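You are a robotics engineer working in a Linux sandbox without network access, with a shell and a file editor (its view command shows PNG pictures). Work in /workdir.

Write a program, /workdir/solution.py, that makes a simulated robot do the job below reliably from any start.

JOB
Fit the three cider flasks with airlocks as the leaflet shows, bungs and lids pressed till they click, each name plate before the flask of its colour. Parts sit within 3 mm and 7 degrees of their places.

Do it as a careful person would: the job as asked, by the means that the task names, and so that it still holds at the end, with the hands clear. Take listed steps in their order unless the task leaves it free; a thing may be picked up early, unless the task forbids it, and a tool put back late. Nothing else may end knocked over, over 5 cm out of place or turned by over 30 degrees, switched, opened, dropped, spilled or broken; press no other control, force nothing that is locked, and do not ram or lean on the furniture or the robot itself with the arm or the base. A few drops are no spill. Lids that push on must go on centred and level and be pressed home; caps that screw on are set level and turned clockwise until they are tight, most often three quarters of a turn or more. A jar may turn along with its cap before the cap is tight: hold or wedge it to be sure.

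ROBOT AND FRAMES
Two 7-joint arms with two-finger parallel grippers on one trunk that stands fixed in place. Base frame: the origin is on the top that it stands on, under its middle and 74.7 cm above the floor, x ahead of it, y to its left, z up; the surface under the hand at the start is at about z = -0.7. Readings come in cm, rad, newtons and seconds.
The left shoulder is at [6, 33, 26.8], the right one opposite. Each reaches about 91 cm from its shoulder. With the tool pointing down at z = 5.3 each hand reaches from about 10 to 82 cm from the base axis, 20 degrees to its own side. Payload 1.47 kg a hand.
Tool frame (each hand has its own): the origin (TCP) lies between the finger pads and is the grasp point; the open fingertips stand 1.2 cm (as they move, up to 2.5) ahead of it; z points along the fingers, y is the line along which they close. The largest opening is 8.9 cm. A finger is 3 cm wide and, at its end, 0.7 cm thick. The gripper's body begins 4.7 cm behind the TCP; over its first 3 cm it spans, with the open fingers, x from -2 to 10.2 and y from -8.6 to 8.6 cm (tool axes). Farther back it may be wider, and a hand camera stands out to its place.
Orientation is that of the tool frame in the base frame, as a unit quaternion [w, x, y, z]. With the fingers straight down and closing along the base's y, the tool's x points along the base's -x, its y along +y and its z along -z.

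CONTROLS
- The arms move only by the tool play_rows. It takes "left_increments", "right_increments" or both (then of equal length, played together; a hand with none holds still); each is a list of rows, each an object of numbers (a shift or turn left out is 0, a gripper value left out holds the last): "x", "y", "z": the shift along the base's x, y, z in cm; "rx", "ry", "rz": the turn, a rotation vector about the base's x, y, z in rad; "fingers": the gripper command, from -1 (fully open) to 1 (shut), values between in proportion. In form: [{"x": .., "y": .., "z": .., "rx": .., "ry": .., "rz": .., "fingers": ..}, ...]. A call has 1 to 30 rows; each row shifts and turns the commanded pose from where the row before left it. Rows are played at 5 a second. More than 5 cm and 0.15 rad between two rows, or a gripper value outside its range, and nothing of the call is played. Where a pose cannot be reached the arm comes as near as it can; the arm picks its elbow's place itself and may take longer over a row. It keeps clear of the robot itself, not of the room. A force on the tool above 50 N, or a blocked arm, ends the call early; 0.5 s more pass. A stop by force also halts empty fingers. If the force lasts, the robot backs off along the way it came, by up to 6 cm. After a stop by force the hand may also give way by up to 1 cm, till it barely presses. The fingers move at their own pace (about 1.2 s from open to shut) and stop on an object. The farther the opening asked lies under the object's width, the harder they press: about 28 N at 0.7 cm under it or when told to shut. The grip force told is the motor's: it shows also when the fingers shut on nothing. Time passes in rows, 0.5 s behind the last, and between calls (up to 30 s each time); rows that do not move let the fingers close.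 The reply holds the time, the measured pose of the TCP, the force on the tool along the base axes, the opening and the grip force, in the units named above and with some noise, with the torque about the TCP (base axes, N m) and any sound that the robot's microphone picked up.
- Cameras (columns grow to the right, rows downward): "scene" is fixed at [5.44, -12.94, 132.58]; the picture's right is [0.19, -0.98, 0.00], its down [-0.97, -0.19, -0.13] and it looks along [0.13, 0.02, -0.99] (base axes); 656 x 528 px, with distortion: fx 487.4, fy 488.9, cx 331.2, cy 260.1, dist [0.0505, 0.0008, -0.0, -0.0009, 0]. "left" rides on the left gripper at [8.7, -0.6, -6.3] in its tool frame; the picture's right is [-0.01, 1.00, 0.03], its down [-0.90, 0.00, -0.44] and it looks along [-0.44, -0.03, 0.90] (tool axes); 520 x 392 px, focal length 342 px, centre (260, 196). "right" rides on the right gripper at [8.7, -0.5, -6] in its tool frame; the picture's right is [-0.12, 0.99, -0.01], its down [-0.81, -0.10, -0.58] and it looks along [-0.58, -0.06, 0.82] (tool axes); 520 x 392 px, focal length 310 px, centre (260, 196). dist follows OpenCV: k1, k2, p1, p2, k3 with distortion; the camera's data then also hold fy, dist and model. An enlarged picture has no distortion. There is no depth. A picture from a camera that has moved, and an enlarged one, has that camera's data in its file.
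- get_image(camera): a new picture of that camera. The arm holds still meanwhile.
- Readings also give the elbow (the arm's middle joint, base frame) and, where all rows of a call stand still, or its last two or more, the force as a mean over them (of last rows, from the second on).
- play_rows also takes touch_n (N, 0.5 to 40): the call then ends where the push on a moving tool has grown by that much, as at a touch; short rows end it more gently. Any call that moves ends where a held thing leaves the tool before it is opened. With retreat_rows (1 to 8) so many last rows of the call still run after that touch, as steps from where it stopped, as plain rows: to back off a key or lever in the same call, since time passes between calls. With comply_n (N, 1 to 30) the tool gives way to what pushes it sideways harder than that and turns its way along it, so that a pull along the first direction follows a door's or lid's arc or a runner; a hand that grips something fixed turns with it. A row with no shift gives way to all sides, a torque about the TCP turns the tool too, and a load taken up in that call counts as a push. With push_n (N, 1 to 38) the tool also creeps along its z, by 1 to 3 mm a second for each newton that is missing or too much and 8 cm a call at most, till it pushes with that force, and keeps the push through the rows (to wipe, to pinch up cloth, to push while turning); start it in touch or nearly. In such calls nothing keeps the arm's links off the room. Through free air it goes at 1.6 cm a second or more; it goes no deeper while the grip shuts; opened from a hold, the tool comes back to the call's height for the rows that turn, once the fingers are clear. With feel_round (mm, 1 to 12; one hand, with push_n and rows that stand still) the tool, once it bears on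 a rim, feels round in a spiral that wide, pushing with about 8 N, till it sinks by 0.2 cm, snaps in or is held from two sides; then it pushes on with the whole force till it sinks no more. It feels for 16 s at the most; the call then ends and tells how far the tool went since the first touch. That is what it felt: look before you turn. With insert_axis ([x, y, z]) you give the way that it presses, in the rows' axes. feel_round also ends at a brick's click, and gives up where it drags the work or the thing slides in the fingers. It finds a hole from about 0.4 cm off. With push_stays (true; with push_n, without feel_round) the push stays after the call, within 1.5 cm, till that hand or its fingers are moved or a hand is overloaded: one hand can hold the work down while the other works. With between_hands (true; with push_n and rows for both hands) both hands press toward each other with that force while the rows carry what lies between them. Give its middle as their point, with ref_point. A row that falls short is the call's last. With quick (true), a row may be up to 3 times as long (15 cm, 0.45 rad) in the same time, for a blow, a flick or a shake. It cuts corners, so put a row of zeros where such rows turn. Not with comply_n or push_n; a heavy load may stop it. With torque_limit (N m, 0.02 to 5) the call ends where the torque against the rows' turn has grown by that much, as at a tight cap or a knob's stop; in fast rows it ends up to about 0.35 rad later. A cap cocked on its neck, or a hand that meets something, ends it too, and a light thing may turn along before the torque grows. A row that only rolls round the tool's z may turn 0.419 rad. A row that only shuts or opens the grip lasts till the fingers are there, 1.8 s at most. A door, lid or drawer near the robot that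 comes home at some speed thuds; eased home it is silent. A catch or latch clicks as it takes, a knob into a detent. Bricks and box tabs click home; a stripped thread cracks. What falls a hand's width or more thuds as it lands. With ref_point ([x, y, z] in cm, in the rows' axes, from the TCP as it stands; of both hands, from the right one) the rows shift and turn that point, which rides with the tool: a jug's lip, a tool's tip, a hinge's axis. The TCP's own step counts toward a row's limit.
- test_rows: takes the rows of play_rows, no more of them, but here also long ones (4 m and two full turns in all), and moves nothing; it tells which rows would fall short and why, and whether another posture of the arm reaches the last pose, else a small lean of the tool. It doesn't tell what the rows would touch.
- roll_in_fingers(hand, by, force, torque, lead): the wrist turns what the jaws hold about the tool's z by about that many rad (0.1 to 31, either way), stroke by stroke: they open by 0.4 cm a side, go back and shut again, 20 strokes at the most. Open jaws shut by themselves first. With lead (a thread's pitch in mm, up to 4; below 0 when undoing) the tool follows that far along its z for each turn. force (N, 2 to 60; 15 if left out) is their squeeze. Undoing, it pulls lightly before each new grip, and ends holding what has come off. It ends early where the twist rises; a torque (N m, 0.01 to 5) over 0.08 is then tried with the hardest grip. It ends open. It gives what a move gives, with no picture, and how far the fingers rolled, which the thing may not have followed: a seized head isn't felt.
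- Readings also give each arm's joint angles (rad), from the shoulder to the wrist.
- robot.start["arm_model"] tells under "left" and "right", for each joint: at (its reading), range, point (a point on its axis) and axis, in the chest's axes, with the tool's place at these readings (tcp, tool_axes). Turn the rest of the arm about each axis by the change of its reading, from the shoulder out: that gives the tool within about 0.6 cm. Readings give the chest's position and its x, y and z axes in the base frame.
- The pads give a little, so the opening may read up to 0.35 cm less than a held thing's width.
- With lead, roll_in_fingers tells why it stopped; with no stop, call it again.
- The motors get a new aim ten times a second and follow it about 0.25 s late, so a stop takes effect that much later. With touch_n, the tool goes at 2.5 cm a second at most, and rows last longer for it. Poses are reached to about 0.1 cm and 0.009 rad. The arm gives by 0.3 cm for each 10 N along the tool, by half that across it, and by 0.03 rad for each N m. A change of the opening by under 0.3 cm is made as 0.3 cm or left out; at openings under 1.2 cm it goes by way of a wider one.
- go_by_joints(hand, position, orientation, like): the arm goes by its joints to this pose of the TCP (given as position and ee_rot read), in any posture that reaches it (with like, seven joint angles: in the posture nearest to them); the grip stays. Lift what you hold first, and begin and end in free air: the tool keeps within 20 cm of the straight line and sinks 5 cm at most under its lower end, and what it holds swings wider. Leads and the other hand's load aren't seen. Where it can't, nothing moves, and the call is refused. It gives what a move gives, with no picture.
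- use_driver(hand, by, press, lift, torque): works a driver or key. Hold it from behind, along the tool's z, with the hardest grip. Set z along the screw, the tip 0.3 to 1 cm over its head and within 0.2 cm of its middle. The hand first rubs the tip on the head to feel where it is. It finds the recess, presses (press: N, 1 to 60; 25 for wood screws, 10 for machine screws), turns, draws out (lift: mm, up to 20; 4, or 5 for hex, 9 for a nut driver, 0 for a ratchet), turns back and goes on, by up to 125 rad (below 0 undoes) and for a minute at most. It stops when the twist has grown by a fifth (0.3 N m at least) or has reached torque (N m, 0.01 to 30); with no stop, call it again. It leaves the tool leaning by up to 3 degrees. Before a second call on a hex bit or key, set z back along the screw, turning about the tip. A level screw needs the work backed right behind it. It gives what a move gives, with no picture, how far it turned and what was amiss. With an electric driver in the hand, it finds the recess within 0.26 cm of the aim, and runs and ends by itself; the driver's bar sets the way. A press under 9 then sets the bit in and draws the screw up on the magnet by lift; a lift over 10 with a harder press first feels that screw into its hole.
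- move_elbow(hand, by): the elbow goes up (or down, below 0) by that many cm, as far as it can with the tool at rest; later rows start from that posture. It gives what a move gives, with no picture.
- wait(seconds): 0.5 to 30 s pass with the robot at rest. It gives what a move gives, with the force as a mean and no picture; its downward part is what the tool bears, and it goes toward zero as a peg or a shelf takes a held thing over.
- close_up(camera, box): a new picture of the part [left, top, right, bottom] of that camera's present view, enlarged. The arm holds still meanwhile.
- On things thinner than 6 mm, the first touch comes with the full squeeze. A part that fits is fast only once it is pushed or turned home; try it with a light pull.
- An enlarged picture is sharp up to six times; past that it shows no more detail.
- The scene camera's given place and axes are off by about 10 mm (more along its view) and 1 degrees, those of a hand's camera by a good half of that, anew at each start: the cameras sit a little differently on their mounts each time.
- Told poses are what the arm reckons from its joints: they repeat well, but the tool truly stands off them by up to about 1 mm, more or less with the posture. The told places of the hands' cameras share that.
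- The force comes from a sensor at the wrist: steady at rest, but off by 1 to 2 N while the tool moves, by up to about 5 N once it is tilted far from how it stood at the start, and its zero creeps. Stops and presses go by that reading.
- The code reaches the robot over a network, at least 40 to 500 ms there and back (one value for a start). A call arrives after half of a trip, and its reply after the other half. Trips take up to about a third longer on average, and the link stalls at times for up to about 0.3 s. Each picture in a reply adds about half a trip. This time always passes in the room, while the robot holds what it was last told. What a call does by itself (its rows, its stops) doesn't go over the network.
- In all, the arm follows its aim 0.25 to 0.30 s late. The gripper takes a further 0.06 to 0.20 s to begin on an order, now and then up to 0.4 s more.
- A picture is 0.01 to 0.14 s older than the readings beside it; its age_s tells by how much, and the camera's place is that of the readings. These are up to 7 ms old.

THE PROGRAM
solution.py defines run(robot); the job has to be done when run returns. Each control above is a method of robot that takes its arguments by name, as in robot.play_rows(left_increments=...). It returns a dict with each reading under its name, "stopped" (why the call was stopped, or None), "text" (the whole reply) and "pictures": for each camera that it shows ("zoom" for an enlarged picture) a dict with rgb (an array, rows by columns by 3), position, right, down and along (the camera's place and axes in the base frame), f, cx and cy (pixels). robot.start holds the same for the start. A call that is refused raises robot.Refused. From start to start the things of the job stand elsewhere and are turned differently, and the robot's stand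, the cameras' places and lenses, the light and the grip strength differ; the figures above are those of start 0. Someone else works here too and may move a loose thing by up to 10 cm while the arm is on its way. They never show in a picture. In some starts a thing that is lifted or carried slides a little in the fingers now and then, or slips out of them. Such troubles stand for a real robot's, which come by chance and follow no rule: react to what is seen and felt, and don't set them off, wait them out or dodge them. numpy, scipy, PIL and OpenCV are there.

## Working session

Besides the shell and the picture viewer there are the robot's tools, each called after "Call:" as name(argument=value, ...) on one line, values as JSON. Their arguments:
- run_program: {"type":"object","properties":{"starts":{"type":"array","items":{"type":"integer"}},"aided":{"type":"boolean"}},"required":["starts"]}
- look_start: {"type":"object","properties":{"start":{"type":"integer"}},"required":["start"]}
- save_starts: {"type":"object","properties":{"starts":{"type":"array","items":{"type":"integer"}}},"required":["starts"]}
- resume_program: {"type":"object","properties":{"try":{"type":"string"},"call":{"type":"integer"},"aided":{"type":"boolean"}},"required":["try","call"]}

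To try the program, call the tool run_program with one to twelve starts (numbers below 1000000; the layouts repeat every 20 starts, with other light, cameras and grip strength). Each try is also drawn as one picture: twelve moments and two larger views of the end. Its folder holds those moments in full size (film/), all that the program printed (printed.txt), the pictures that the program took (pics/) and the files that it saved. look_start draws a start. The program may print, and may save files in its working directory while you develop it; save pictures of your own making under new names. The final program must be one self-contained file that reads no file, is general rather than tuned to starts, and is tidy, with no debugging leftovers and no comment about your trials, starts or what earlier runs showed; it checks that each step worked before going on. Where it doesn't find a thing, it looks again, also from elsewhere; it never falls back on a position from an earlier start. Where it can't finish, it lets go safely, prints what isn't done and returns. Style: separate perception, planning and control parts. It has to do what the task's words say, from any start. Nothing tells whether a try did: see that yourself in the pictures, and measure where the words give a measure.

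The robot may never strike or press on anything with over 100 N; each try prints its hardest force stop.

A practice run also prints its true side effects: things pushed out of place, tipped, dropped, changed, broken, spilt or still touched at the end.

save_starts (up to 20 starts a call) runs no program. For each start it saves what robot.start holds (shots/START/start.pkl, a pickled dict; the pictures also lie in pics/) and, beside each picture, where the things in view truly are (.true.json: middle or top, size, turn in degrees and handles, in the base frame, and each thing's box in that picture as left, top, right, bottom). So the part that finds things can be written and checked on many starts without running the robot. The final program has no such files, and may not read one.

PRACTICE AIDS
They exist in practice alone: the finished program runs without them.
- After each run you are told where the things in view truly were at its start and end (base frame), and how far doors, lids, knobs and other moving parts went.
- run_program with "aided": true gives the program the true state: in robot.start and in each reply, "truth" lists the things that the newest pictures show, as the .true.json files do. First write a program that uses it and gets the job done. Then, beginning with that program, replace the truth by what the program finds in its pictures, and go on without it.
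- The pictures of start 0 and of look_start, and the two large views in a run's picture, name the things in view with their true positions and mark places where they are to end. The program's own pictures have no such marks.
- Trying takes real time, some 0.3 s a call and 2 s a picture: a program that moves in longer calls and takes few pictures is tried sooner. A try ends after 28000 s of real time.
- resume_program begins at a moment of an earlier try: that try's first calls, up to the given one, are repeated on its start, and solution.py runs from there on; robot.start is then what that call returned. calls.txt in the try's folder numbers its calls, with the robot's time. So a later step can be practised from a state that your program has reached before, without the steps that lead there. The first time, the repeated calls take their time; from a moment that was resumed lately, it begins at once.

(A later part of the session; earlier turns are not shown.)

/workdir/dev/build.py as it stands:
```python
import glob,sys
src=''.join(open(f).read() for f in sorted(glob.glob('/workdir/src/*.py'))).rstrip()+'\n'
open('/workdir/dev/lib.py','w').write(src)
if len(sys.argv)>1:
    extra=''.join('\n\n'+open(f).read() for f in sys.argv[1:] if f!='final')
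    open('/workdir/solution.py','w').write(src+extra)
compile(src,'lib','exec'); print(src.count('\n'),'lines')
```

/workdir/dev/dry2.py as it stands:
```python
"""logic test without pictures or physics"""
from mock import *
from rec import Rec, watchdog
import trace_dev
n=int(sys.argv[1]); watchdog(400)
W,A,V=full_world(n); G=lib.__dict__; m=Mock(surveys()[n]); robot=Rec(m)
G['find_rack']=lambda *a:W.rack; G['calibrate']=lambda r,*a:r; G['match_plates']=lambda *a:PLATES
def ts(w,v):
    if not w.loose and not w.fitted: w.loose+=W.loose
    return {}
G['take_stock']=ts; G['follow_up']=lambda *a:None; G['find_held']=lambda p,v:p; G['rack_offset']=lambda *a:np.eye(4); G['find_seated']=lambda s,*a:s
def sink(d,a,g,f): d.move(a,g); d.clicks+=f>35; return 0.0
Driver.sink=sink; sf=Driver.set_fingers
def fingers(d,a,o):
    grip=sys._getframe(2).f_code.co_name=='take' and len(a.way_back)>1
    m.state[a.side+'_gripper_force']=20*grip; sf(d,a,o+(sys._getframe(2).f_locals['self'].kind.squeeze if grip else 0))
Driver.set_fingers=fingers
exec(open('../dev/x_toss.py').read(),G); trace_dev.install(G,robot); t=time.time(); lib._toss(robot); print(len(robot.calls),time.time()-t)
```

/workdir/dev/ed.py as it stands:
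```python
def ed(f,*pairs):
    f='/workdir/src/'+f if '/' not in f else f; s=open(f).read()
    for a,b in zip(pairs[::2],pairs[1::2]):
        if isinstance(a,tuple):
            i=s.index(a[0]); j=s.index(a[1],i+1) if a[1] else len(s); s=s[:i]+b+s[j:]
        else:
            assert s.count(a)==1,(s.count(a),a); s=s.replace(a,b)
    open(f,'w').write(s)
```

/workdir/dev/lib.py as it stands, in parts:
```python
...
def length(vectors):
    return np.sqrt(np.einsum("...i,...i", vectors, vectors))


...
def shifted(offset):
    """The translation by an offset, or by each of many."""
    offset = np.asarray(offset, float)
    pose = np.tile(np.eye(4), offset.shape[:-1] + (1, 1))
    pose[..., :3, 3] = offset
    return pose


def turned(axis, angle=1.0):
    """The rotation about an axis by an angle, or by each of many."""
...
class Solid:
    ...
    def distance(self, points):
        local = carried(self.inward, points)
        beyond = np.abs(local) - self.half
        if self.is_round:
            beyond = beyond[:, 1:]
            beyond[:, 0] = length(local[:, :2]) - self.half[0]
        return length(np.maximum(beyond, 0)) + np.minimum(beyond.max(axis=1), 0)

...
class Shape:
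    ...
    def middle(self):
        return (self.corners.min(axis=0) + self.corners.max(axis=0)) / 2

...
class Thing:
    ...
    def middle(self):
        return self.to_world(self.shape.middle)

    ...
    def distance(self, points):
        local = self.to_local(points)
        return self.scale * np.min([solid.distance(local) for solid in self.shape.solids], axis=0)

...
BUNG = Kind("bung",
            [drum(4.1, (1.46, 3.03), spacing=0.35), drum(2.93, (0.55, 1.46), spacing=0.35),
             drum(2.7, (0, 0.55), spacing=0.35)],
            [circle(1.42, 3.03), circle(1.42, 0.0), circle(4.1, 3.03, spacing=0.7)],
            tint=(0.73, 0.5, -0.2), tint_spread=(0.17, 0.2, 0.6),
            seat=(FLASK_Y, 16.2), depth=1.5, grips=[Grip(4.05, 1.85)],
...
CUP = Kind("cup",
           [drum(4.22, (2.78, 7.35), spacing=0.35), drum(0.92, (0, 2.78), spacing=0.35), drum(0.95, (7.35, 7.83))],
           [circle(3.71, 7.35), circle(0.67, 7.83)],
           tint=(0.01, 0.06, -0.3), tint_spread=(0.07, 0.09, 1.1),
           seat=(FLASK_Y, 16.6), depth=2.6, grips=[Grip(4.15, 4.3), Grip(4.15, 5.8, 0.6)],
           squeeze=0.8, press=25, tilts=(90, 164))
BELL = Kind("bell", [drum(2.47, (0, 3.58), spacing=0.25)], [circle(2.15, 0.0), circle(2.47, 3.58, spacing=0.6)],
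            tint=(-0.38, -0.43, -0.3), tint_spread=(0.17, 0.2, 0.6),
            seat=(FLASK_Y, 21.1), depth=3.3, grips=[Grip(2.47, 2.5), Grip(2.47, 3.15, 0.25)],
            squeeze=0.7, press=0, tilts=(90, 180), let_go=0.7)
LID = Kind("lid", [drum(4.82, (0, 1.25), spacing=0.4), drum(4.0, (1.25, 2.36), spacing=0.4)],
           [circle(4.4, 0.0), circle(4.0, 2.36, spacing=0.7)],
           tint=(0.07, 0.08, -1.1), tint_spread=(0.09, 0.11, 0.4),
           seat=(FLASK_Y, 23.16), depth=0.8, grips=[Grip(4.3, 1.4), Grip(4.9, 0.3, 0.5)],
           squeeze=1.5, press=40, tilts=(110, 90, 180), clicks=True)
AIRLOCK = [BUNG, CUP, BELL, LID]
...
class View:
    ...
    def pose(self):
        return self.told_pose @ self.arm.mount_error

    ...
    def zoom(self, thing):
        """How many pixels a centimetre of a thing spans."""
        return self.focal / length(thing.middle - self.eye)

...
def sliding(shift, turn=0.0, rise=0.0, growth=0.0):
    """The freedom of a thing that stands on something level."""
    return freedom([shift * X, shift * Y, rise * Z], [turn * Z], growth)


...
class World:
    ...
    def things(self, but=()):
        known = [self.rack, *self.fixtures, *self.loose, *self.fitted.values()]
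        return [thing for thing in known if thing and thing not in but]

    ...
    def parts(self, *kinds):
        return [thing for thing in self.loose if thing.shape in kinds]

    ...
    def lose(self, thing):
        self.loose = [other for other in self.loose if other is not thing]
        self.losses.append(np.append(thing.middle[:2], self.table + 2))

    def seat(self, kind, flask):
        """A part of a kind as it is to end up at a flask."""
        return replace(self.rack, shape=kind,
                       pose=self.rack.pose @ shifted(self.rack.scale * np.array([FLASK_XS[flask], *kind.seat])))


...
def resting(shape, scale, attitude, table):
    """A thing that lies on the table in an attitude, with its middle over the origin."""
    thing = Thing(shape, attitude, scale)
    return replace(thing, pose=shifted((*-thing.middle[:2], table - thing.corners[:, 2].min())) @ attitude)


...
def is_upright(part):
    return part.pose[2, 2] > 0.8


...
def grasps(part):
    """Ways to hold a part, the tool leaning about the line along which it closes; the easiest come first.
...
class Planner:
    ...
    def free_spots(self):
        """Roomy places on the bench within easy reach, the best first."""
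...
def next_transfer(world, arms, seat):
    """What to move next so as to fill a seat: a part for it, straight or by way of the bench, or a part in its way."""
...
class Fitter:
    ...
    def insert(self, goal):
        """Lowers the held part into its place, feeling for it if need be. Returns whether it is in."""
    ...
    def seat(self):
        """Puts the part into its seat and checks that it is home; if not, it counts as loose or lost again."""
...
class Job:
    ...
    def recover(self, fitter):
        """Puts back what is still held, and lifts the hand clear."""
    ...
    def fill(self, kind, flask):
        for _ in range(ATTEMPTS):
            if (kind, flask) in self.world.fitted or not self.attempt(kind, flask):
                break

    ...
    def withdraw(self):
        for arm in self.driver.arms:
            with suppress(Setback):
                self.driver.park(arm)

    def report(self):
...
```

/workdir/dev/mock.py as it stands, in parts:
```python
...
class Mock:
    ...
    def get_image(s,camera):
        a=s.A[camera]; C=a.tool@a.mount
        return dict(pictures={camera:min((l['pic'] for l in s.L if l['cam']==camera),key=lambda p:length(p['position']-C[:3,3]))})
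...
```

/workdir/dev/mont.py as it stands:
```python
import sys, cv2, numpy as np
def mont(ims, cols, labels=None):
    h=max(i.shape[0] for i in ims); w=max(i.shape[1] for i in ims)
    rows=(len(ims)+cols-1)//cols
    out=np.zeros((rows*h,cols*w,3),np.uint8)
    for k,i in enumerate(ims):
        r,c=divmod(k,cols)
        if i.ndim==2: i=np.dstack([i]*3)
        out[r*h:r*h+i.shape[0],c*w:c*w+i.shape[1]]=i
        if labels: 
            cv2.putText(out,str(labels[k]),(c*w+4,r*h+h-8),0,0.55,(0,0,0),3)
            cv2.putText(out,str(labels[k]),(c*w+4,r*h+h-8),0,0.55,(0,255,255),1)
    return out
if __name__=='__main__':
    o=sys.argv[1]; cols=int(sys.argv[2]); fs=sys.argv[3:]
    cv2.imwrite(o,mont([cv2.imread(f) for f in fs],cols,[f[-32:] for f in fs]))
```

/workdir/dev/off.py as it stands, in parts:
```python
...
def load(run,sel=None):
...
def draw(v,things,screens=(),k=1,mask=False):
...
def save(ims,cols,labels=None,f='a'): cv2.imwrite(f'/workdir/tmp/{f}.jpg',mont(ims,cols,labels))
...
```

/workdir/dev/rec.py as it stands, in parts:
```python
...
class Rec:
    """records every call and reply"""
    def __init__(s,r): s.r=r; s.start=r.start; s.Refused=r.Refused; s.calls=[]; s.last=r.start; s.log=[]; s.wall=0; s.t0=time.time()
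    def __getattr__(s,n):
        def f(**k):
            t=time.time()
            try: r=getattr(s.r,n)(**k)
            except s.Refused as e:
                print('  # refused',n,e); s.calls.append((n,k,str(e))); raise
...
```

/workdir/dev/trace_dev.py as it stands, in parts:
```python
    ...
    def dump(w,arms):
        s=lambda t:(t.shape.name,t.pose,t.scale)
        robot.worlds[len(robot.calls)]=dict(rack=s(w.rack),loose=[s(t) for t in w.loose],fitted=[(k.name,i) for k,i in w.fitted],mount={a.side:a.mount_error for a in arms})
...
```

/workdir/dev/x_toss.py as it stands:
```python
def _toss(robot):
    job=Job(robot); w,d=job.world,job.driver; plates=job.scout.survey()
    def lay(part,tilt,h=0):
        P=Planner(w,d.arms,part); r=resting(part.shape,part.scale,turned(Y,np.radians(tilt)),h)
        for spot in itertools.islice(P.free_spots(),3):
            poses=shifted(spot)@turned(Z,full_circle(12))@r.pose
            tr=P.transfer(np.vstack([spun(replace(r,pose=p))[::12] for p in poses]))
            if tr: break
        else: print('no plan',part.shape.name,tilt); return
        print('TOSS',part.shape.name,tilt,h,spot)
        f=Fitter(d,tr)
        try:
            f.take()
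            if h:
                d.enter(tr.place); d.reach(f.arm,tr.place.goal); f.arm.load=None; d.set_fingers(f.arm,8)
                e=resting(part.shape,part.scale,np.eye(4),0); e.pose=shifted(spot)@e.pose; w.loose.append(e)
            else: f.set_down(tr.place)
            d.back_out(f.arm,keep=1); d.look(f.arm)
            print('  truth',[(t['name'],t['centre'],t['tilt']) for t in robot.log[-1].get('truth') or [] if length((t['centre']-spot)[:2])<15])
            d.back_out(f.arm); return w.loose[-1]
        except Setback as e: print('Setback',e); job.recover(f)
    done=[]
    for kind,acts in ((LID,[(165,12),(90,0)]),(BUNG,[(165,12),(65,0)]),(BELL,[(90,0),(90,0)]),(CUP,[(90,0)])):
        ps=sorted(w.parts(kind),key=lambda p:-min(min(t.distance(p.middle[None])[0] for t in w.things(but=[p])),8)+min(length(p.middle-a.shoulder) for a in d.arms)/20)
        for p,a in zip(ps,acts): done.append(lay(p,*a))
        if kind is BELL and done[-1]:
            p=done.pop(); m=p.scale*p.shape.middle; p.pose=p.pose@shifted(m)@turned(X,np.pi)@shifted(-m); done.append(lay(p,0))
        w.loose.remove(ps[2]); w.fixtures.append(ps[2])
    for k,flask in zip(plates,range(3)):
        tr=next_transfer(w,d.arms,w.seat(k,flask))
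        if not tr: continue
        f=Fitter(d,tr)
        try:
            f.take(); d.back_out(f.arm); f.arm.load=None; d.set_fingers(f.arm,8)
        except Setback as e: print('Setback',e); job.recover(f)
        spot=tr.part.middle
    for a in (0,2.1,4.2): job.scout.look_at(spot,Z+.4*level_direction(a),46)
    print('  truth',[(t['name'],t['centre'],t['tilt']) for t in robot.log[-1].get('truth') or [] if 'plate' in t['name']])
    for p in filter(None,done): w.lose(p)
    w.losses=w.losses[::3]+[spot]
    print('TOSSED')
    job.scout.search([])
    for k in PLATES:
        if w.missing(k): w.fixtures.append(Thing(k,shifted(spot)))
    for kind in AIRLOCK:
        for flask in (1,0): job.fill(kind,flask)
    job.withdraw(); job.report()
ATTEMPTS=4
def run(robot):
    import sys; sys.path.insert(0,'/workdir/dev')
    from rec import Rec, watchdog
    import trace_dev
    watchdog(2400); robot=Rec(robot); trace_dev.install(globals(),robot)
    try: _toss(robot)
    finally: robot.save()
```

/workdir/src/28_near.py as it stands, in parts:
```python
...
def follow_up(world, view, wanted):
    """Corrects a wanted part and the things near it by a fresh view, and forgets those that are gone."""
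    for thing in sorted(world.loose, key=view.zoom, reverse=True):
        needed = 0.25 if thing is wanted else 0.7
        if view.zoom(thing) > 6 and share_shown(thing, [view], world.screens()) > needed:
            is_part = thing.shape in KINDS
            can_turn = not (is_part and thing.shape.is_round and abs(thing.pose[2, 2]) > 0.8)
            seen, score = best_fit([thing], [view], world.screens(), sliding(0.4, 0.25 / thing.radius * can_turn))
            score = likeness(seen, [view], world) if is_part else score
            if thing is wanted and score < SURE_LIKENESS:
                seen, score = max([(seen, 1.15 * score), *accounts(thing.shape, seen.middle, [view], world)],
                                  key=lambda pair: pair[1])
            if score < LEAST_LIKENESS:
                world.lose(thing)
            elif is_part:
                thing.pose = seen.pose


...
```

```bash
cd /workdir && python - <<'EOF'
import sys; sys.path.insert(0,'/workdir/dev')
from ed import ed
ed('/workdir/dev/x_toss.py',
'''        for spot in itertools.islice(P.free_spots(),3):''','''        P.holds=[(a,g) for g in grasps(r) for a in d.arms]
        for spot in itertools.islice(P.free_spots(),3):''',
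'''    def lay(part,tilt,h=0):
''','''    def lay(part,tilt,h=0,again=True):
        if not part or part not in w.loose or part.pose[2,2]<-.9: return part
''',
'''        except Setback as e: print('Setback',e); job.recover(f)
    done''','''        except Setback as e:
            print('Setback',e); job.recover(f)
            if again: return lay(part,tilt,h,False)
    done''',
'''((LID,[(165,12),(90,0)]),(BUNG,[(165,12),(65,0)]),(BELL,[(90,0),(90,0)]),(CUP,[(90,0)]))''','''((LID,[(110,0),(90,0)]),(BUNG,[(65,0),(90,0)]),(BELL,[(90,0),(90,0)]),(CUP,[(90,0)]))''',
('        if kind is BELL and','        w.loose.remove'),'''        if kind is not CUP: done.append(lay(done.pop(),180))
''',
'''    for p in filter(None,done): w.lose(p)''','''    for p in w.parts(*AIRLOCK):
        if not is_upright(p): w.lose(p)''')
EOF
python dev/build.py dev/x_toss.py && cd tmp && timeout 450 python ../dev/dry2.py 18 | grep -E "TOSS|plan|Setb|Trace|Error|Not done" | cut -c1-150 | head -60
```

```text
2097 lines
no plan lid 110
TOSS lid 90 0 [ 65.08 -20.76  -0.13]
TOSS lid 180 0 [ 65.08 -20.76  -0.13]
TOSS bung 65 0 [ 18.97 -67.43  -0.13]
TOSS bung 90 0 [ 67.25 -36.61  -0.13]
TOSS bung 180 0 [ 67.25 -36.61  -0.13]
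TOSS bell 90 0 [ 32.49 -77.7   -0.13]
TOSS bell 90 0 [41.11 36.52 -0.13]
TOSS bell 180 0 [41.11 36.52 -0.13]
TOSS cup 90 0 [ 17.18 -83.83  -0.13]
TOSSED
Not done: the name plate of the left flask, the bung of the left flask, the cup of the left flask, the bell of the left flask, the lid of the left fla
```

```bash
cd /workdir && sed -i 's/(LID,\[(110,0)/(LID,[(100,2)/' dev/x_toss.py && python dev/build.py dev/x_toss.py
```

```text
2097 lines
```

Call:
run_program(starts=[98], aided=true)

```text
start 98: the program crashed; ended at 303 s after 133 calls; force stops 0; side effects: none; picture: runs/019_start98/film.png
truly, at the start (base frame, cm): airlock cup middle [47.9, -5.1, 3.4], turned 129.0 degrees; red name plate middle [41.3, -63.6, 2.5], turned 138.0 degrees; airlock cup middle [37.8, 8.0, 3.4], turned -32.0 degrees; airlock bell middle [35.3, 21.1, 1.4], turned 87.0 degrees; yellow name plate middle [30.1, -53.5, 2.5], turned 138.0 degrees; airlock cup middle [49.1, 19.3, 3.4], turned -162.0 degrees; green name plate middle [35.7, -58.5, 2.5], turned 139.0 degrees; rubber bung middle [51.5, -29.7, 1.1], turned -31.0 degrees; airlock lid middle [43.2, 16.1, 0.8], turned 80.0 degrees; rubber bung middle [58.1, -41.7, 1.1], turned -13.0 degrees; airlock lid middle [57.1, -53.3, 0.8], turned -111.0 degrees; rubber bung middle [49.7, -73.7, 1.1], turned 63.0 degrees; airlock lid middle [54.5, -7.9, 0.8], turned 29.0 degrees; airlock rest middle [28.9, 11.5, 1.0], turned -82.0 degrees; leaflet middle [66.1, 19.9, 12.6], turned -84.0 degrees
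truly, at the end (base frame, cm): airlock cup middle [47.9, -5.1, 3.4], turned 129.0 degrees; airlock bell middle [16.4, -6.4, 1.4], turned -132.0 degrees; red name plate middle [41.3, -63.6, 2.5], turned 138.0 degrees; airlock cup middle [37.8, 8.0, 3.4], turned -32.0 degrees; airlock bell middle [35.3, 21.1, 1.4], turned 87.0 degrees; yellow name plate middle [30.1, -53.5, 2.5], turned 138.0 degrees; airlock cup middle [49.1, 19.3, 3.4], turned -162.0 degrees; airlock bell middle [12.6, 7.6, 1.4], turned -44.0 degrees; green name plate middle [35.7, -58.5, 2.5], turned 139.0 degrees; rubber bung middle [51.5, -29.7, 1.1], turned -31.0 degrees; airlock lid middle [59.4, -55.1, 0.8], turned -101.0 degrees; rubber bung middle [64.1, -41.4, 1.4], turned -15.0 degrees; airlock lid middle [64.3, -24.1, 0.8], turned -93.0 degrees; rubber bung middle [56.8, -60.5, 1.1], turned 45.0 degrees; airlock lid middle [54.5, -7.9, 0.8], turned 29.0 degrees; slotted block middle [35.7, -58.5, 0.4], turned -42.0 degrees
5  -0.42]
  70  169 set_fingers 6.05 -> 6.11 0.0 
  74  178 follow_up lid@[ 58.19 -58.15   1.92]/90 err[-1.11 -2.85  1.12]/180 share 1.00 like 0.07 losses [[ 58.19 -58.15   1.58]] 
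Setback the lid does not lie as it was seen
TOSS bung 65 0 [ 63.94 -41.21  -0.42]
  76  184 set_fingers 5.22 -> 5.20 0.0 
  80  191 follow_up bung@[ 58.18 -41.84   1.05]/0 err[ 0.08 -0.14 -0.05]/0 share 1.00 like 0.49 losses [[ 58.19 -58.15   1.58]] 
  82  196 follow_up bung@[ 58.21 -41.84   1.05]/0 err[ 0.11 -0.14 -0.05]/0 share 1.00 like 0.54 losses [[ 58.19 -58.15   1.58]] 
  85  202 set_fingers 2.42 -> 3.60 28.0 
  93  218 find_held moved [-0.04 -0.01 -0.04] 0.3deg err[-0.03  0.01  0.03]/65 
  95  224 sink 4.0 -> 0.08 side [ 0.02 -0.08] clicks 0 
  96  225 set_fingers 4.62 -> 4.61 0.1 
  truth [('airlock lid', [59.3, -55.3, 0.8], 180), ('rubber bung', [64.1, -41.4, 1.4], 65)]
TOSS bung 90 0 [ 58.19 -58.15  -0.42]
 101  235 set_fingers 5.22 -> 5.20 0.0 
 105  244 follow_up bung@[ 49.9  -73.7    1.05]/0 err[ 0.2  -0.   -0.05]/0 share 1.00 like 0.46 losses [[ 58.19 -58.15   1.58]] 
 107  249 follow_up bung@[ 50.2  -73.63   1.05]/0 err[ 0.5   0.07 -0.05]/0 share 1.00 like 0.40 losses [[ 58.19 -58.15   1.58] [ 51.59 -29.69   1.58]] 
 110  255 set_fingers 2.42 -> 3.65 28.2 
 118  272 find_held moved [-0.   -0.06 -0.  ] 0.4deg err[ 0.08  0.07 -0.41]/90 
 120  277 sink 4.0 -> 1.54 side [ 0.09 -0.03] clicks 0 
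 121  278 sink 4.0 -> 1.53 side [ 0.05 -0.06] clicks 0 
 122  280 sink 4.0 -> 1.54 side [ 0.06 -0.03] clicks 0 
 123  281 set_fingers 4.62 -> 4.61 0.0 
  truth [('airlock lid', [59.4, -55.1, 0.8], 180), ('rubber bung', [56.8, -60.5, 1.1], 180)]
TOSS bung 180 0 [ 58.19 -58.15  -0.42]
 128  289 set_fingers 5.22 -> 5.25 0.1 
 132  299 follow_up bung@[ 58.19 -58.15   1.57]/90 err[1.39 2.35 0.47]/180 share 1.00 like 0.11 losses [[ 58.19 -58.15   1.58] [ 51.59 -29.69   1.58] [ 58.19 -58.15   1.58]] 
Setback the bung does not lie as it was seen
  # calls 133 pics 28 sim 303 robot wall 310 own 34
Traceback (most recent call last):
  File "solution.py", line 2157, in run
    try: _toss(robot)
         ~~~~~^^^^^^^
  File "solution.py", line 2130, in _toss
    w.loose.remove(ps[2]); w.fixtures.append(ps[2])
    ~~~~~~~~~~~~~~^^^^^^^
ValueError: list.remove(x): x not in list
```

```bash
cd /workdir && grep -v -E "set_fingers|joints off|rack_offset" runs/019_start98/printed.txt | cut -c1-200 | sed -n 10,45p; cat > tmp/t2.py <<'EOF'
import sys; sys.path.insert(0,'/workdir/dev')
from off import *
A,V,T=load('runs/019_start98'); V={int(v.tag[1:]):v for v in V}
print(list(V))
cs=[c for c in V if c>28][:16]
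save([draw(V[c],[],k=.75) for c in cs],4,[str(c) for c in cs])
EOF
python tmp/t2.py
```

```text
  23   46 look_at [ 35.52 -22.71   9.5 ] [('right', array([ 23.9 , -24.1 ,  54.11]))] 
  23   46 calibrate [ 35.38 -22.93  -0.42] 0.969 0.70 
  23   46 match_plates [red name plate yellow name plate green name plate] 
  23   46 take_stock views 10 missing [('yellow name plate', 1)] doubt [yellow name plate@[ 30.68 -52.86   2.41]/0] (22s)
  25   72 look_at [ 30.68 -52.86   2.41] [('right', array([ 42.23, -61.43,  46.35]))] 
  25   72 take_stock views 11 missing [] doubt [] 
TOSS lid 100 2 [ 65.17 -20.85  -0.42]
  29   82 follow_up lid@[ 57.26 -53.25   0.73]/0 err[ 0.16  0.05 -0.07]/0 share 1.00 like 0.60 losses [] 
  31   86 follow_up lid@[ 57.32 -53.17   0.73]/0 err[ 0.22  0.13 -0.07]/0 share 1.00 like 0.44 losses [] 
  truth [('airlock lid', [64.3, -24.1, 0.8], 180)]
TOSS lid 90 0 [ 58.19 -58.15  -0.42]
  49  125 follow_up lid@[43.33 16.28  0.73]/0 err[ 0.13  0.18 -0.07]/0 share 1.00 like 0.55 losses [] 
  51  130 follow_up lid@[43.34 16.33  0.73]/0 err[ 0.14  0.23 -0.07]/0 share 1.00 like 0.43 losses [] 
  62  153 find_held moved [-0.05 -0.03 -0.05] 0.3deg err[ 0.06 -0.16 -0.02]/90 
  64  158 sink 4.0 -> 0.09 side [ 0.01 -0.  ] clicks 0 
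  truth [('airlock lid', [59.3, -55.3, 0.8], 180)]
TOSS lid 180 0 [ 58.19 -58.15  -0.42]
  74  178 follow_up lid@[ 58.19 -58.15   1.92]/90 err[-1.11 -2.85  1.12]/180 share 1.00 like 0.07 losses [[ 58.19 -58.15   1.58]] 
Setback the lid does not lie as it was seen
TOSS bung 65 0 [ 63.94 -41.21  -0.42]
  80  191 follow_up bung@[ 58.18 -41.84   1.05]/0 err[ 0.08 -0.14 -0.05]/0 share 1.00 like 0.49 losses [[ 58.19 -58.15   1.58]] 
  82  196 follow_up bung@[ 58.21 -41.84   1.05]/0 err[ 0.11 -0.14 -0.05]/0 share 1.00 like 0.54 losses [[ 58.19 -58.15   1.58]] 
  93  218 find_held moved [-0.04 -0.01 -0.04] 0.3deg err[-0.03  0.01  0.03]/65 
  95  224 sink 4.0 -> 0.08 side [ 0.02 -0.08] clicks 0 
  truth [('airlock lid', [59.3, -55.3, 0.8], 180), ('rubber bung', [64.1, -41.4, 1.4], 65)]
TOSS bung 90 0 [ 58.19 -58.15  -0.42]
 105  244 follow_up bung@[ 49.9  -73.7    1.05]/0 err[ 0.2  -0.   -0.05]/0 share 1.00 like 0.46 losses [[ 58.19 -58.15   1.58]] 
 107  249 follow_up bung@[ 50.2  -73.63   1.05]/0 err[ 0.5   0.07 -0.05]/0 share 1.00 like 0.40 losses [[ 58.19 -58.15   1.58] [ 51.59 -29.69   1.58]] 
 118  272 find_held moved [-0.   -0.06 -0.  ] 0.4deg err[ 0.08  0.07 -0.41]/90 
 120  277 sink 4.0 -> 1.54 side [ 0.09 -0.03] clicks 0 
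 121  278 sink 4.0 -> 1.53 side [ 0.05 -0.06] clicks 0 
 122  280 sink 4.0 -> 1.54 side [ 0.06 -0.03] clicks 0 
  truth [('airlock lid', [59.4, -55.1, 0.8], 180), ('rubber bung', [56.8, -60.5, 1.1], 180)]
TOSS bung 180 0 [ 58.19 -58.15  -0.42]
 132  299 follow_up bung@[ 58.19 -58.15   1.57]/90 err[1.39 2.35 0.47]/180 share 1.00 like 0.11 losses [[ 58.19 -58.15   1.58] [ 51.59 -29.69   1.58] [ 58.19 -58.15   1.58]] 
Setback the bung does not lie as it was seen
[2, 4, 7, 9, 11, 13, 17, 19, 21, 23, 25, 29, 31, 44, 49, 51, 62, 68, 74, 80, 82, 93, 99, 105, 107, 118, 126, 132]
```

View /workdir/tmp/a.jpg

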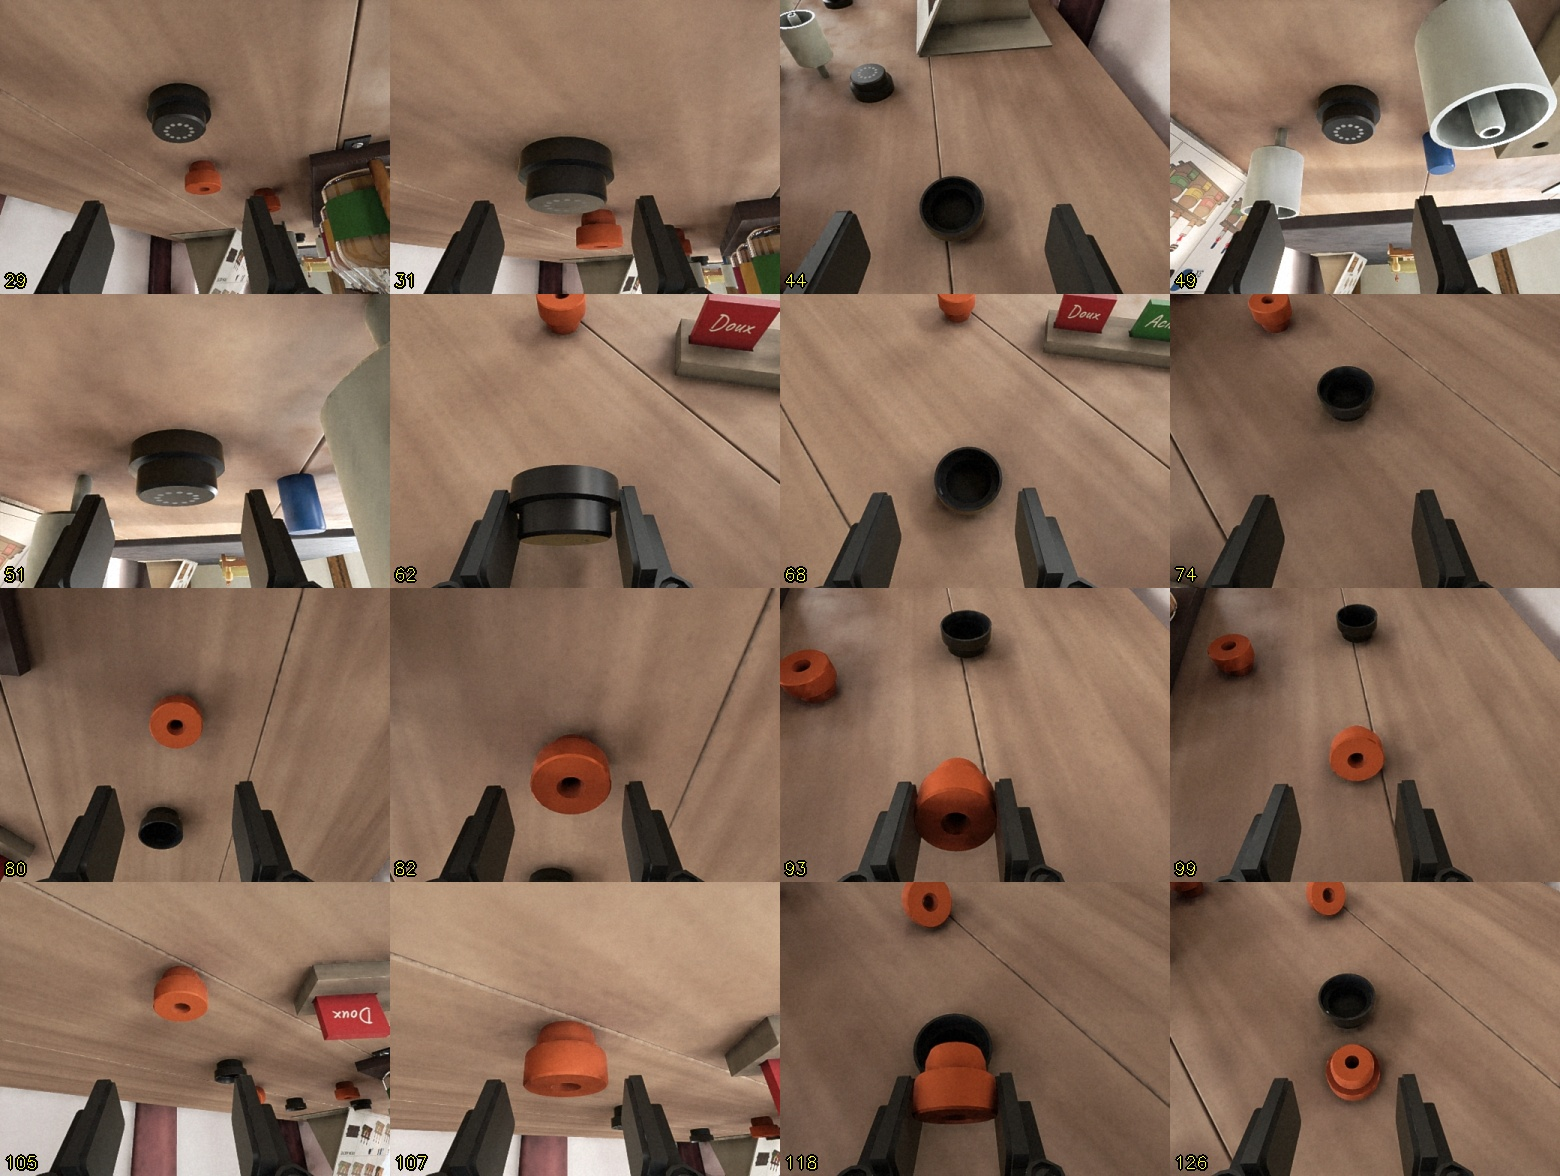

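```bash
cd /workdir && python - <<'EOF'
import sys; sys.path.insert(0,'/workdir/dev')
from ed import ed
ed('28_near.py','view.zoom(thing) > 6 and','view.zoom(thing) > 10 and','sliding(0.4, 0.25 / thing.radius * can_turn))','sliding(0.4, 0.25 / thing.radius * can_turn, 0.1))')
ed('/workdir/dev/x_toss.py',
'''        P.holds=[(a,g) for g in grasps(r) for a in d.arms]
''','''        if part.pose[2,2]>-.9: P.holds=[(a,g) for g in grasps(r) for a in d.arms]
''',
''' or part.pose[2,2]<-.9: return part''',''': return part''',
('    done=[]','    for k,flask in zip'),'''    print([(t.shape.name,t.middle,int(np.degrees(np.arccos(t.pose[2,2].clip(-1,1))))) for t in w.loose if not is_upright(t)])
    inv=[p for p in w.parts(LID) if min(length(p.middle-np.array([[64.3,-24.1,.8],[59.4,-55.1,.8]])))<2]
    for p in inv:
        if p.pose[2,2]>-.9: p.pose=shifted(p.middle*(1,1,0))@resting(LID,p.scale,turned(X,np.pi),w.table).pose
    if inv: lay(inv[0],110)
    if inv[1:]: lay(inv[1],50,4.5) or lay(inv[1],50,6)
    for kind,acts in ((BELL,[(90,0),(90,0)]),(CUP,[(90,0)])):
        ps=sorted(w.parts(kind),key=lambda p:-min(min(t.distance(p.middle[None])[0] for t in w.things(but=[p])),8)+min(length(p.middle-a.shoulder) for a in d.arms)/20)
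        for p,a in zip(ps,acts): e=lay(p,*a)
        if kind is BELL: lay(e,180)
''',
'''    for kind in AIRLOCK:
        for flask in (1,0): job.fill(kind,flask)
    job.withdraw(); job.report()
''','''    print([(t.shape.name,t.middle,int(np.degrees(np.arccos(t.pose[2,2].clip(-1,1))))) for t in w.loose if not is_upright(t)])
    next_transfer(w,d.arms,w.seat(BUNG,1))
''','ATTEMPTS=4','MOST_LOOKS=7')
EOF
python dev/build.py dev/x_toss.py && cd tmp && timeout 450 python ../dev/dry2.py 18 2>&1| grep -E "TOSS|plan|Setb|Trace|Error|Not done" | cut -c1-150 | head -60; tail -3 ../runs/019_start98/calls.txt
```

```text
2097 lines
TOSS bell 90 0 [ 65.08 -20.76  -0.13]
TOSS bell 90 0 [ 18.97 -67.43  -0.13]
TOSS bell 180 0 [ 18.97 -67.43  -0.13]
TOSS cup 90 0 [ 32.49 -77.7   -0.13]
TOSSED
131 299.1 s play_rows
132 299.4 s get_image
133 302.8 s play_rows
```

```bash
cd /workdir && python - <<'EOF'
import sys; sys.path.insert(0,'/workdir/dev')
from ed import ed
ed('/workdir/dev/rec.py','''    def __init__(s,r): s.r=r; s.start=r.start; s.Refused=r.Refused; s.calls=[]; s.last=r.start; s.log=[]; s.wall=0; s.t0=time.time()
''','''    def __init__(s,r):
        s.r=r; s.start=r.start; s.Refused=r.Refused; s.calls=[]; s.last=r.start; s.log=[]; s.wall=0; s.t0=time.time(); s.resumed=None
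        if r.start.get('t',1)>0.5:
            s.resumed=R=pickle.load(open('/workdir/tmp/resume.pkl','rb')); s.calls=[('old',{},'')]*R['call']
            s.start={**R['start'],**s.wait(seconds=0.5)}; s.start['pictures']={c:s.get_image(camera=c)['pictures'][c] for c in('left','right')}
''')
open('/workdir/dev/prep.py','w').write('''"""python dev/prep.py RUN CALL: prepares a resume"""
import sys,glob,pickle
L=pickle.load(open(glob.glob(f'/workdir/runs/{sys.argv[1]}*')[0]+'/log.pkl','rb')); c=int(sys.argv[2]); W=L['worlds'] or {}; k=max([k for k in W if k<=c],default=None)
pickle.dump(dict(start=L['start'],call=c,world=W.get(k)),open('/workdir/tmp/resume.pkl','wb')); print('world from call',k)
''')
EOF
python dev/prep.py 019 133
```

```text
world from call None
```

Call:
resume_program(try="019_start98", call=133, aided=true)

```text
start 98: the program ran to its end; ended at 824 s after 237 calls; force stops 0; side effects: none; picture: runs/020_start98/film.png
truly, at the start (base frame, cm): airlock cup middle [47.9, -5.1, 3.4], turned 129.0 degrees; red name plate middle [41.3, -63.6, 2.5], turned 138.0 degrees; airlock cup middle [37.8, 8.0, 3.4], turned -32.0 degrees; airlock bell middle [35.3, 21.1, 1.4], turned 87.0 degrees; yellow name plate middle [30.1, -53.5, 2.5], turned 138.0 degrees; airlock cup middle [49.1, 19.3, 3.4], turned -162.0 degrees; green name plate middle [35.7, -58.5, 2.5], turned 139.0 degrees; rubber bung middle [51.5, -29.7, 1.1], turned -31.0 degrees; airlock lid middle [43.2, 16.1, 0.8], turned 80.0 degrees; rubber bung middle [58.1, -41.7, 1.1], turned -13.0 degrees; airlock lid middle [57.1, -53.3, 0.8], turned -111.0 degrees; rubber bung middle [49.7, -73.7, 1.1], turned 63.0 degrees; airlock lid middle [54.5, -7.9, 0.8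], turned 29.0 degrees; airlock rest middle [28.9, 11.5, 1.0], turned -82.0 degrees; leaflet middle [66.1, 19.9, 12.6], turned -84.0 degrees
truly, at the end (base frame, cm): 
name plate@[ 35.71 -58.61   2.43]/0 share 0.68 like 0.51 losses [[ 56.84 -60.69   1.49]] 
 341  749 follow_up green name plate@[ 35.71 -58.57   2.45]/0 share 0.71 like 0.57 losses [[ 56.84 -60.69   1.49]] 
 344  755 set_fingers 3.47 -> 4.64 28.0 
  # heard 348 thud
 348  762 set_fingers 8.00 -> 8.03 0.0 
 350  765 look_at [ 35.71 -58.57   2.45] [('right', array([ 52.69, -58.58,  45.48]))] 
 352  769 look_at [ 35.71 -58.57   2.45] [('right', array([ 27.28, -43.83,  45.53]))] 
 354  773 look_at [ 35.71 -58.57   2.45] [('right', array([ 27.15, -73.38,  45.44]))] 
  truth []
TOSSED
 356  776 look_at [ 35.71 -58.57   2.45] [('right', array([ 48.59, -67.27,  45.95]))] 
 356  776 take_stock views 1 missing [('yellow name plate', 1), ('bung', 1), ('cup', 1), ('bell', 1), ('lid', 1)] doubt [bell@[ 19.3  -67.81   1.23]/0] (3s)
 358  782 look_at [ 59.46 -55.12   1.49] [('right', array([ 54.55, -53.25,  47.46]))] 
 358  782 take_stock views 2 missing [('yellow name plate', 1), ('cup', 1), ('bell', 1), ('lid', 1)] doubt [bell@[ 19.3  -67.81   1.23]/0 lid@[ 65.71 -21.47   1.83]/90] (4s)
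 360  790 look_at [ 56.84 -60.69   1.49] [('right', array([ 61.85, -80.26,  43.11]))] 
 360  790 take_stock views 3 missing [('yellow name plate', 1), ('cup', 1), ('lid', 1)] doubt [lid@[ 65.71 -21.47   1.83]/90] (4s)
 362  797 look_at [ 65.71 -21.47   1.83] [('right', array([ 73.06, -16.22,  47.23]))] 
 362  797 take_stock views 4 missing [('yellow name plate', 1), ('cup', 1), ('lid', 1)] doubt [lid@[ 65.64 -21.     1.71]/110] (4s)
 364  803 look_at [ 65.64 -21.     1.71] [('right', array([ 61.08, -22.92,  47.76]))] 
 364  803 take_stock views 5 missing [('yellow name plate', 1), ('cup', 1)] doubt [] (5s)
 368  816 look_at [36.22 43.78  0.49] [('left', array([47.96, 46.01, 44.67]))] 
 368  816 take_stock views 6 missing [('yellow name plate', 1)] doubt [] (4s)
 370  824 look_at [-0.92 -9.71  0.49] [('left', array([ 1.48, -1.48, 45.51]))] 
 370  824 take_stock views 7 missing [('yellow name plate', 1)] doubt [] 
[('green name plate', array([ 32.27, -62.24,  -0.11]), 89), ('bung', array([ 64.31, -41.3 ,   1.31]), 65), ('red name plate', array([ 48.49, -64.52,  -0.11]), 90), ('lid', array([ 65.66, -21.02,   1.71]), 109), ('cup', array([40.92, 36.2 ,  1.54]), 89)]
 370  824 next_transfer ======== right bung@[ 51.6  -29.74   0.96]/0 w3.9 tilt 0->0 seat True q[0.07 0.29 0.   2.3  0.   0.56 0.07] q[ 0.31 -0.41  0.    2.55  0.    1.01  0.18] 
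  # calls 370 pics 50 sim 824 robot wall 463 own 73
```

```bash
cd /workdir; grep -v -E "set_fingers|joints off|rack_offset" runs/020_start98/printed.txt | cut -c1-260 | sed -n 10,75p; cat > tmp/t2.py <<'EOF'
import sys; sys.path.insert(0,'/workdir/dev')
from off import *
A,V,T=load('runs/020_start98'); V={int(v.tag[1:]):v for v in V}
print(list(V))
cs=[c for c in V if c>165 and c<305][:20]
save([draw(V[c],[],k=.75) for c in cs],4,[str(c) for c in cs])
cs=[c for c in V if c>=305][:16]
save([draw(V[c],[],k=.75) for c in cs],4,[str(c) for c in cs],f='b')
EOF
python tmp/t2.py
```

```text
 160  353 look_at [ 35.35 -23.22   8.01] [('right', array([ 23.62, -24.85,  52.5 ]))] 
 160  353 calibrate [ 35.39 -22.94  -0.51] 0.970 0.70 
 160  353 match_plates [red name plate yellow name plate green name plate] 
 160  353 take_stock views 10 missing [] doubt [] (24s)
[('lid', array([ 64.5 , -24.16,   0.63]), 180), ('lid', array([ 59.51, -55.21,   0.63]), 180), ('bung', array([ 56.87, -60.66,   0.96]), 180), ('bung', array([ 64.22, -41.42,   1.31]), 65)]
TOSS lid 110 0 [ 65.19 -20.91  -0.51]
 164  385 follow_up lid@[ 64.44 -24.08   0.94]/180 err[0.14 0.02 0.14]/180 share 1.00 like 0.53 losses [] 
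 166  390 follow_up lid@[ 64.44 -24.14   0.99]/180 err[ 0.14 -0.04  0.19]/180 share 1.00 like 0.47 losses [] 
 177  414 find_held moved [-0.03 -0.01 -0.03] 0.1deg err[ 0.06 -0.11  0.11]/111 
 179  418 sink 4.0 -> 0.27 side [ 0.03 -0.02] clicks 0 
  truth [('airlock lid', [65.5, -21.0, 1.8], 107)]
no plan lid 50
TOSS lid 50 6 [ 19.04 -67.55  -0.51]
 189  438 follow_up lid@[ 59.53 -55.24   0.97]/180 err[ 0.13 -0.14  0.17]/180 share 1.00 like 0.46 losses [] 
 191  444 follow_up lid@[ 59.46 -55.12   1.21]/180 share 0.68 like 0.46 losses [[ 56.84 -60.69   1.49]] 
  # refused go_by_joints it found no way there; nothing moved
Setback go_by_joints was refused: it found no way there; nothing moved
 202  464 find_held moved [ 0.03 -0.    0.04] 0.1deg 
 204  467 sink 4.0 -> 0.01 side [ 0.06 -0.06] clicks 0 
TOSS bell 90 0 [ 19.04 -67.55  -0.51]
 213  488 follow_up bell@[12.46  7.47  1.18]/0 share 1.00 like 0.63 losses [[ 56.84 -60.69   1.49]] 
 215  493 follow_up bell@[12.61  7.62  1.37]/0 share 1.00 like 0.63 losses [[ 56.84 -60.69   1.49]] 
  # refused go_by_joints it found no way there; nothing moved
Setback go_by_joints was refused: it found no way there; nothing moved
 226  512 find_held moved [-0.12 -0.02 -0.12] 0.0deg 
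 228  515 sink 4.0 -> 0.06 side [-0.    0.06] clicks 0 
TOSS bell 90 0 [ 19.04 -67.55  -0.51]
 236  531 follow_up bell@[16.25 -6.57  1.12]/0 share 1.00 like 0.65 losses [[ 56.84 -60.69   1.49]] 
 238  536 follow_up bell@[16.39 -6.38  1.34]/0 share 1.00 like 0.59 losses [[ 56.84 -60.69   1.49]] 
 250  560 find_held moved [-0.07 -0.01 -0.07] 0.1deg 
 252  567 sink 4.0 -> 0.12 side [-0.02  0.05] clicks 0 
  truth []
TOSS bell 180 0 [ 19.04 -67.55  -0.51]
 262  585 follow_up bell@[ 19.17 -67.41   0.52]/90 share 1.00 like 0.57 losses [[ 56.84 -60.69   1.49]] 
 264  590 follow_up bell@[ 19.12 -67.38   0.46]/90 share 1.00 like 0.59 losses [[ 56.84 -60.69   1.49]] 
 274  610 find_held moved [-0.03 -0.03 -0.04] 0.1deg 
 276  616 sink 4.0 -> 0.19 side [0.06 0.03] clicks 0 
  truth []
TOSS cup 90 0 [41.26 36.39 -0.51]
 287  638 follow_up cup@[49.13 19.28  3.3 ]/0 share 1.00 like 0.38 losses [[ 56.84 -60.69   1.49]] 
 289  642 follow_up cup@[49.09 19.33  3.27]/0 share 1.00 like 0.34 losses [[ 56.84 -60.69   1.49]] 
 300  667 find_held moved [-0.04 -0.09 -0.04] 0.1deg 
 302  673 sink 4.0 -> 0.01 side [-0.04  0.08] clicks 0 
  truth []
 307  680 next_transfer ======== right red name plate@[ 41.23 -63.63   2.32]/0 w4.7 tilt 0->0 seat True q[-0.71  0.28 -0.    2.25  0.    0.61 -1.53] q[ 0.79 -0.19  0.    2.85  0.    0.48 -2.49] 
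 313  695 follow_up red name plate@[ 41.31 -63.68   2.43]/0 share 0.68 like 0.48 losses [[ 56.84 -60.69   1.49]] 
 315  699 follow_up red name plate@[ 41.32 -63.68   2.48]/0 share 0.71 like 0.51 losses [[ 56.84 -60.69   1.49]] 
  # heard 322 thud
 322  712 next_transfer ======== right yellow name plate@[ 30.08 -53.57   2.32]/0 w4.7 tilt 0->0 seat True q[-0.71 -0.14  0.    2.79  0.    0.49 -1.52] q[ 0.38 -0.41  0.    3.03  0.    0.51 -2.89] 
 326  720 follow_up yellow name plate@[ 30.14 -53.57   2.36]/0 share 0.68 like 0.47 losses [[ 56.84 -60.69   1.49]] 
 328  725 follow_up yellow name plate@[ 30.13 -53.55   2.43]/0 share 0.68 like 0.45 losses [[ 56.84 -60.69   1.49]] 
  # heard 335 thud
 335  738 next_transfer ======== right green name plate@[ 35.71 -58.63   2.32]/0 w4.7 tilt 0->0 seat True q[-0.71  0.08 -0.    2.53  0.    0.53 -1.53] q[-0.12 -0.41  0.    3.03  0.    0.51  2.89] 
 339  745 follow_up green name plate@[ 35.71 -58.61   2.43]/0 share 0.68 like 0.51 losses [[ 56.84 -60.69   1.49]] 
 341  749 follow_up green name plate@[ 35.71 -58.57   2.45]/0 share 0.71 like 0.57 losses [[ 56.84 -60.69   1.49]] 
  # heard 348 thud
 350  765 look_at [ 35.71 -58.57   2.45] [('right', array([ 52.69, -58.58,  45.48]))] 
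 352  769 look_at [ 35.71 -58.57   2.45] [('right', array([ 27.28, -43.83,  45.53]))] 
 354  773 look_at [ 35.71 -58.57   2.45] [('right', array([ 27.15, -73.38,  45.44]))] 
  truth []
TOSSED
 356  776 look_at [ 35.71 -58.57   2.45] [('right', array([ 48.59, -67.27,  45.95]))] 
 356  776 take_stock views 1 missing [('yellow name plate', 1), ('bung', 1), ('cup', 1), ('bell', 1), ('lid', 1)] doubt [bell@[ 19.3  -67.81   1.23]/0] (3s)
 358  782 look_at [ 59.46 -55.12   1.49] [('right', array([ 54.55, -53.25,  47.46]))] 
 358  782 take_stock views 2 missing [('yellow name plate', 1), ('cup', 1), ('bell', 1), ('lid', 1)] doubt [bell@[ 19.3  -67.81   1.23]/0 lid@[ 65.71 -21.47   1.83]/90] (4s)
 360  790 look_at [ 56.84 -60.69   1.49] [('right', array([ 61.85, -80.26,  43.11]))] 
[135, 136, 138, 140, 144, 146, 148, 150, 154, 156, 158, 160, 164, 166, 177, 183, 189, 191, 202, 213, 215, 226, 236, 238, 250, 256, 262, 264, 274, 280, 287, 289, 300, 306, 313, 315, 326, 328, 339, 341, 350, 352, 354, 356, 358, 360, 362, 364, 368, 370]
```

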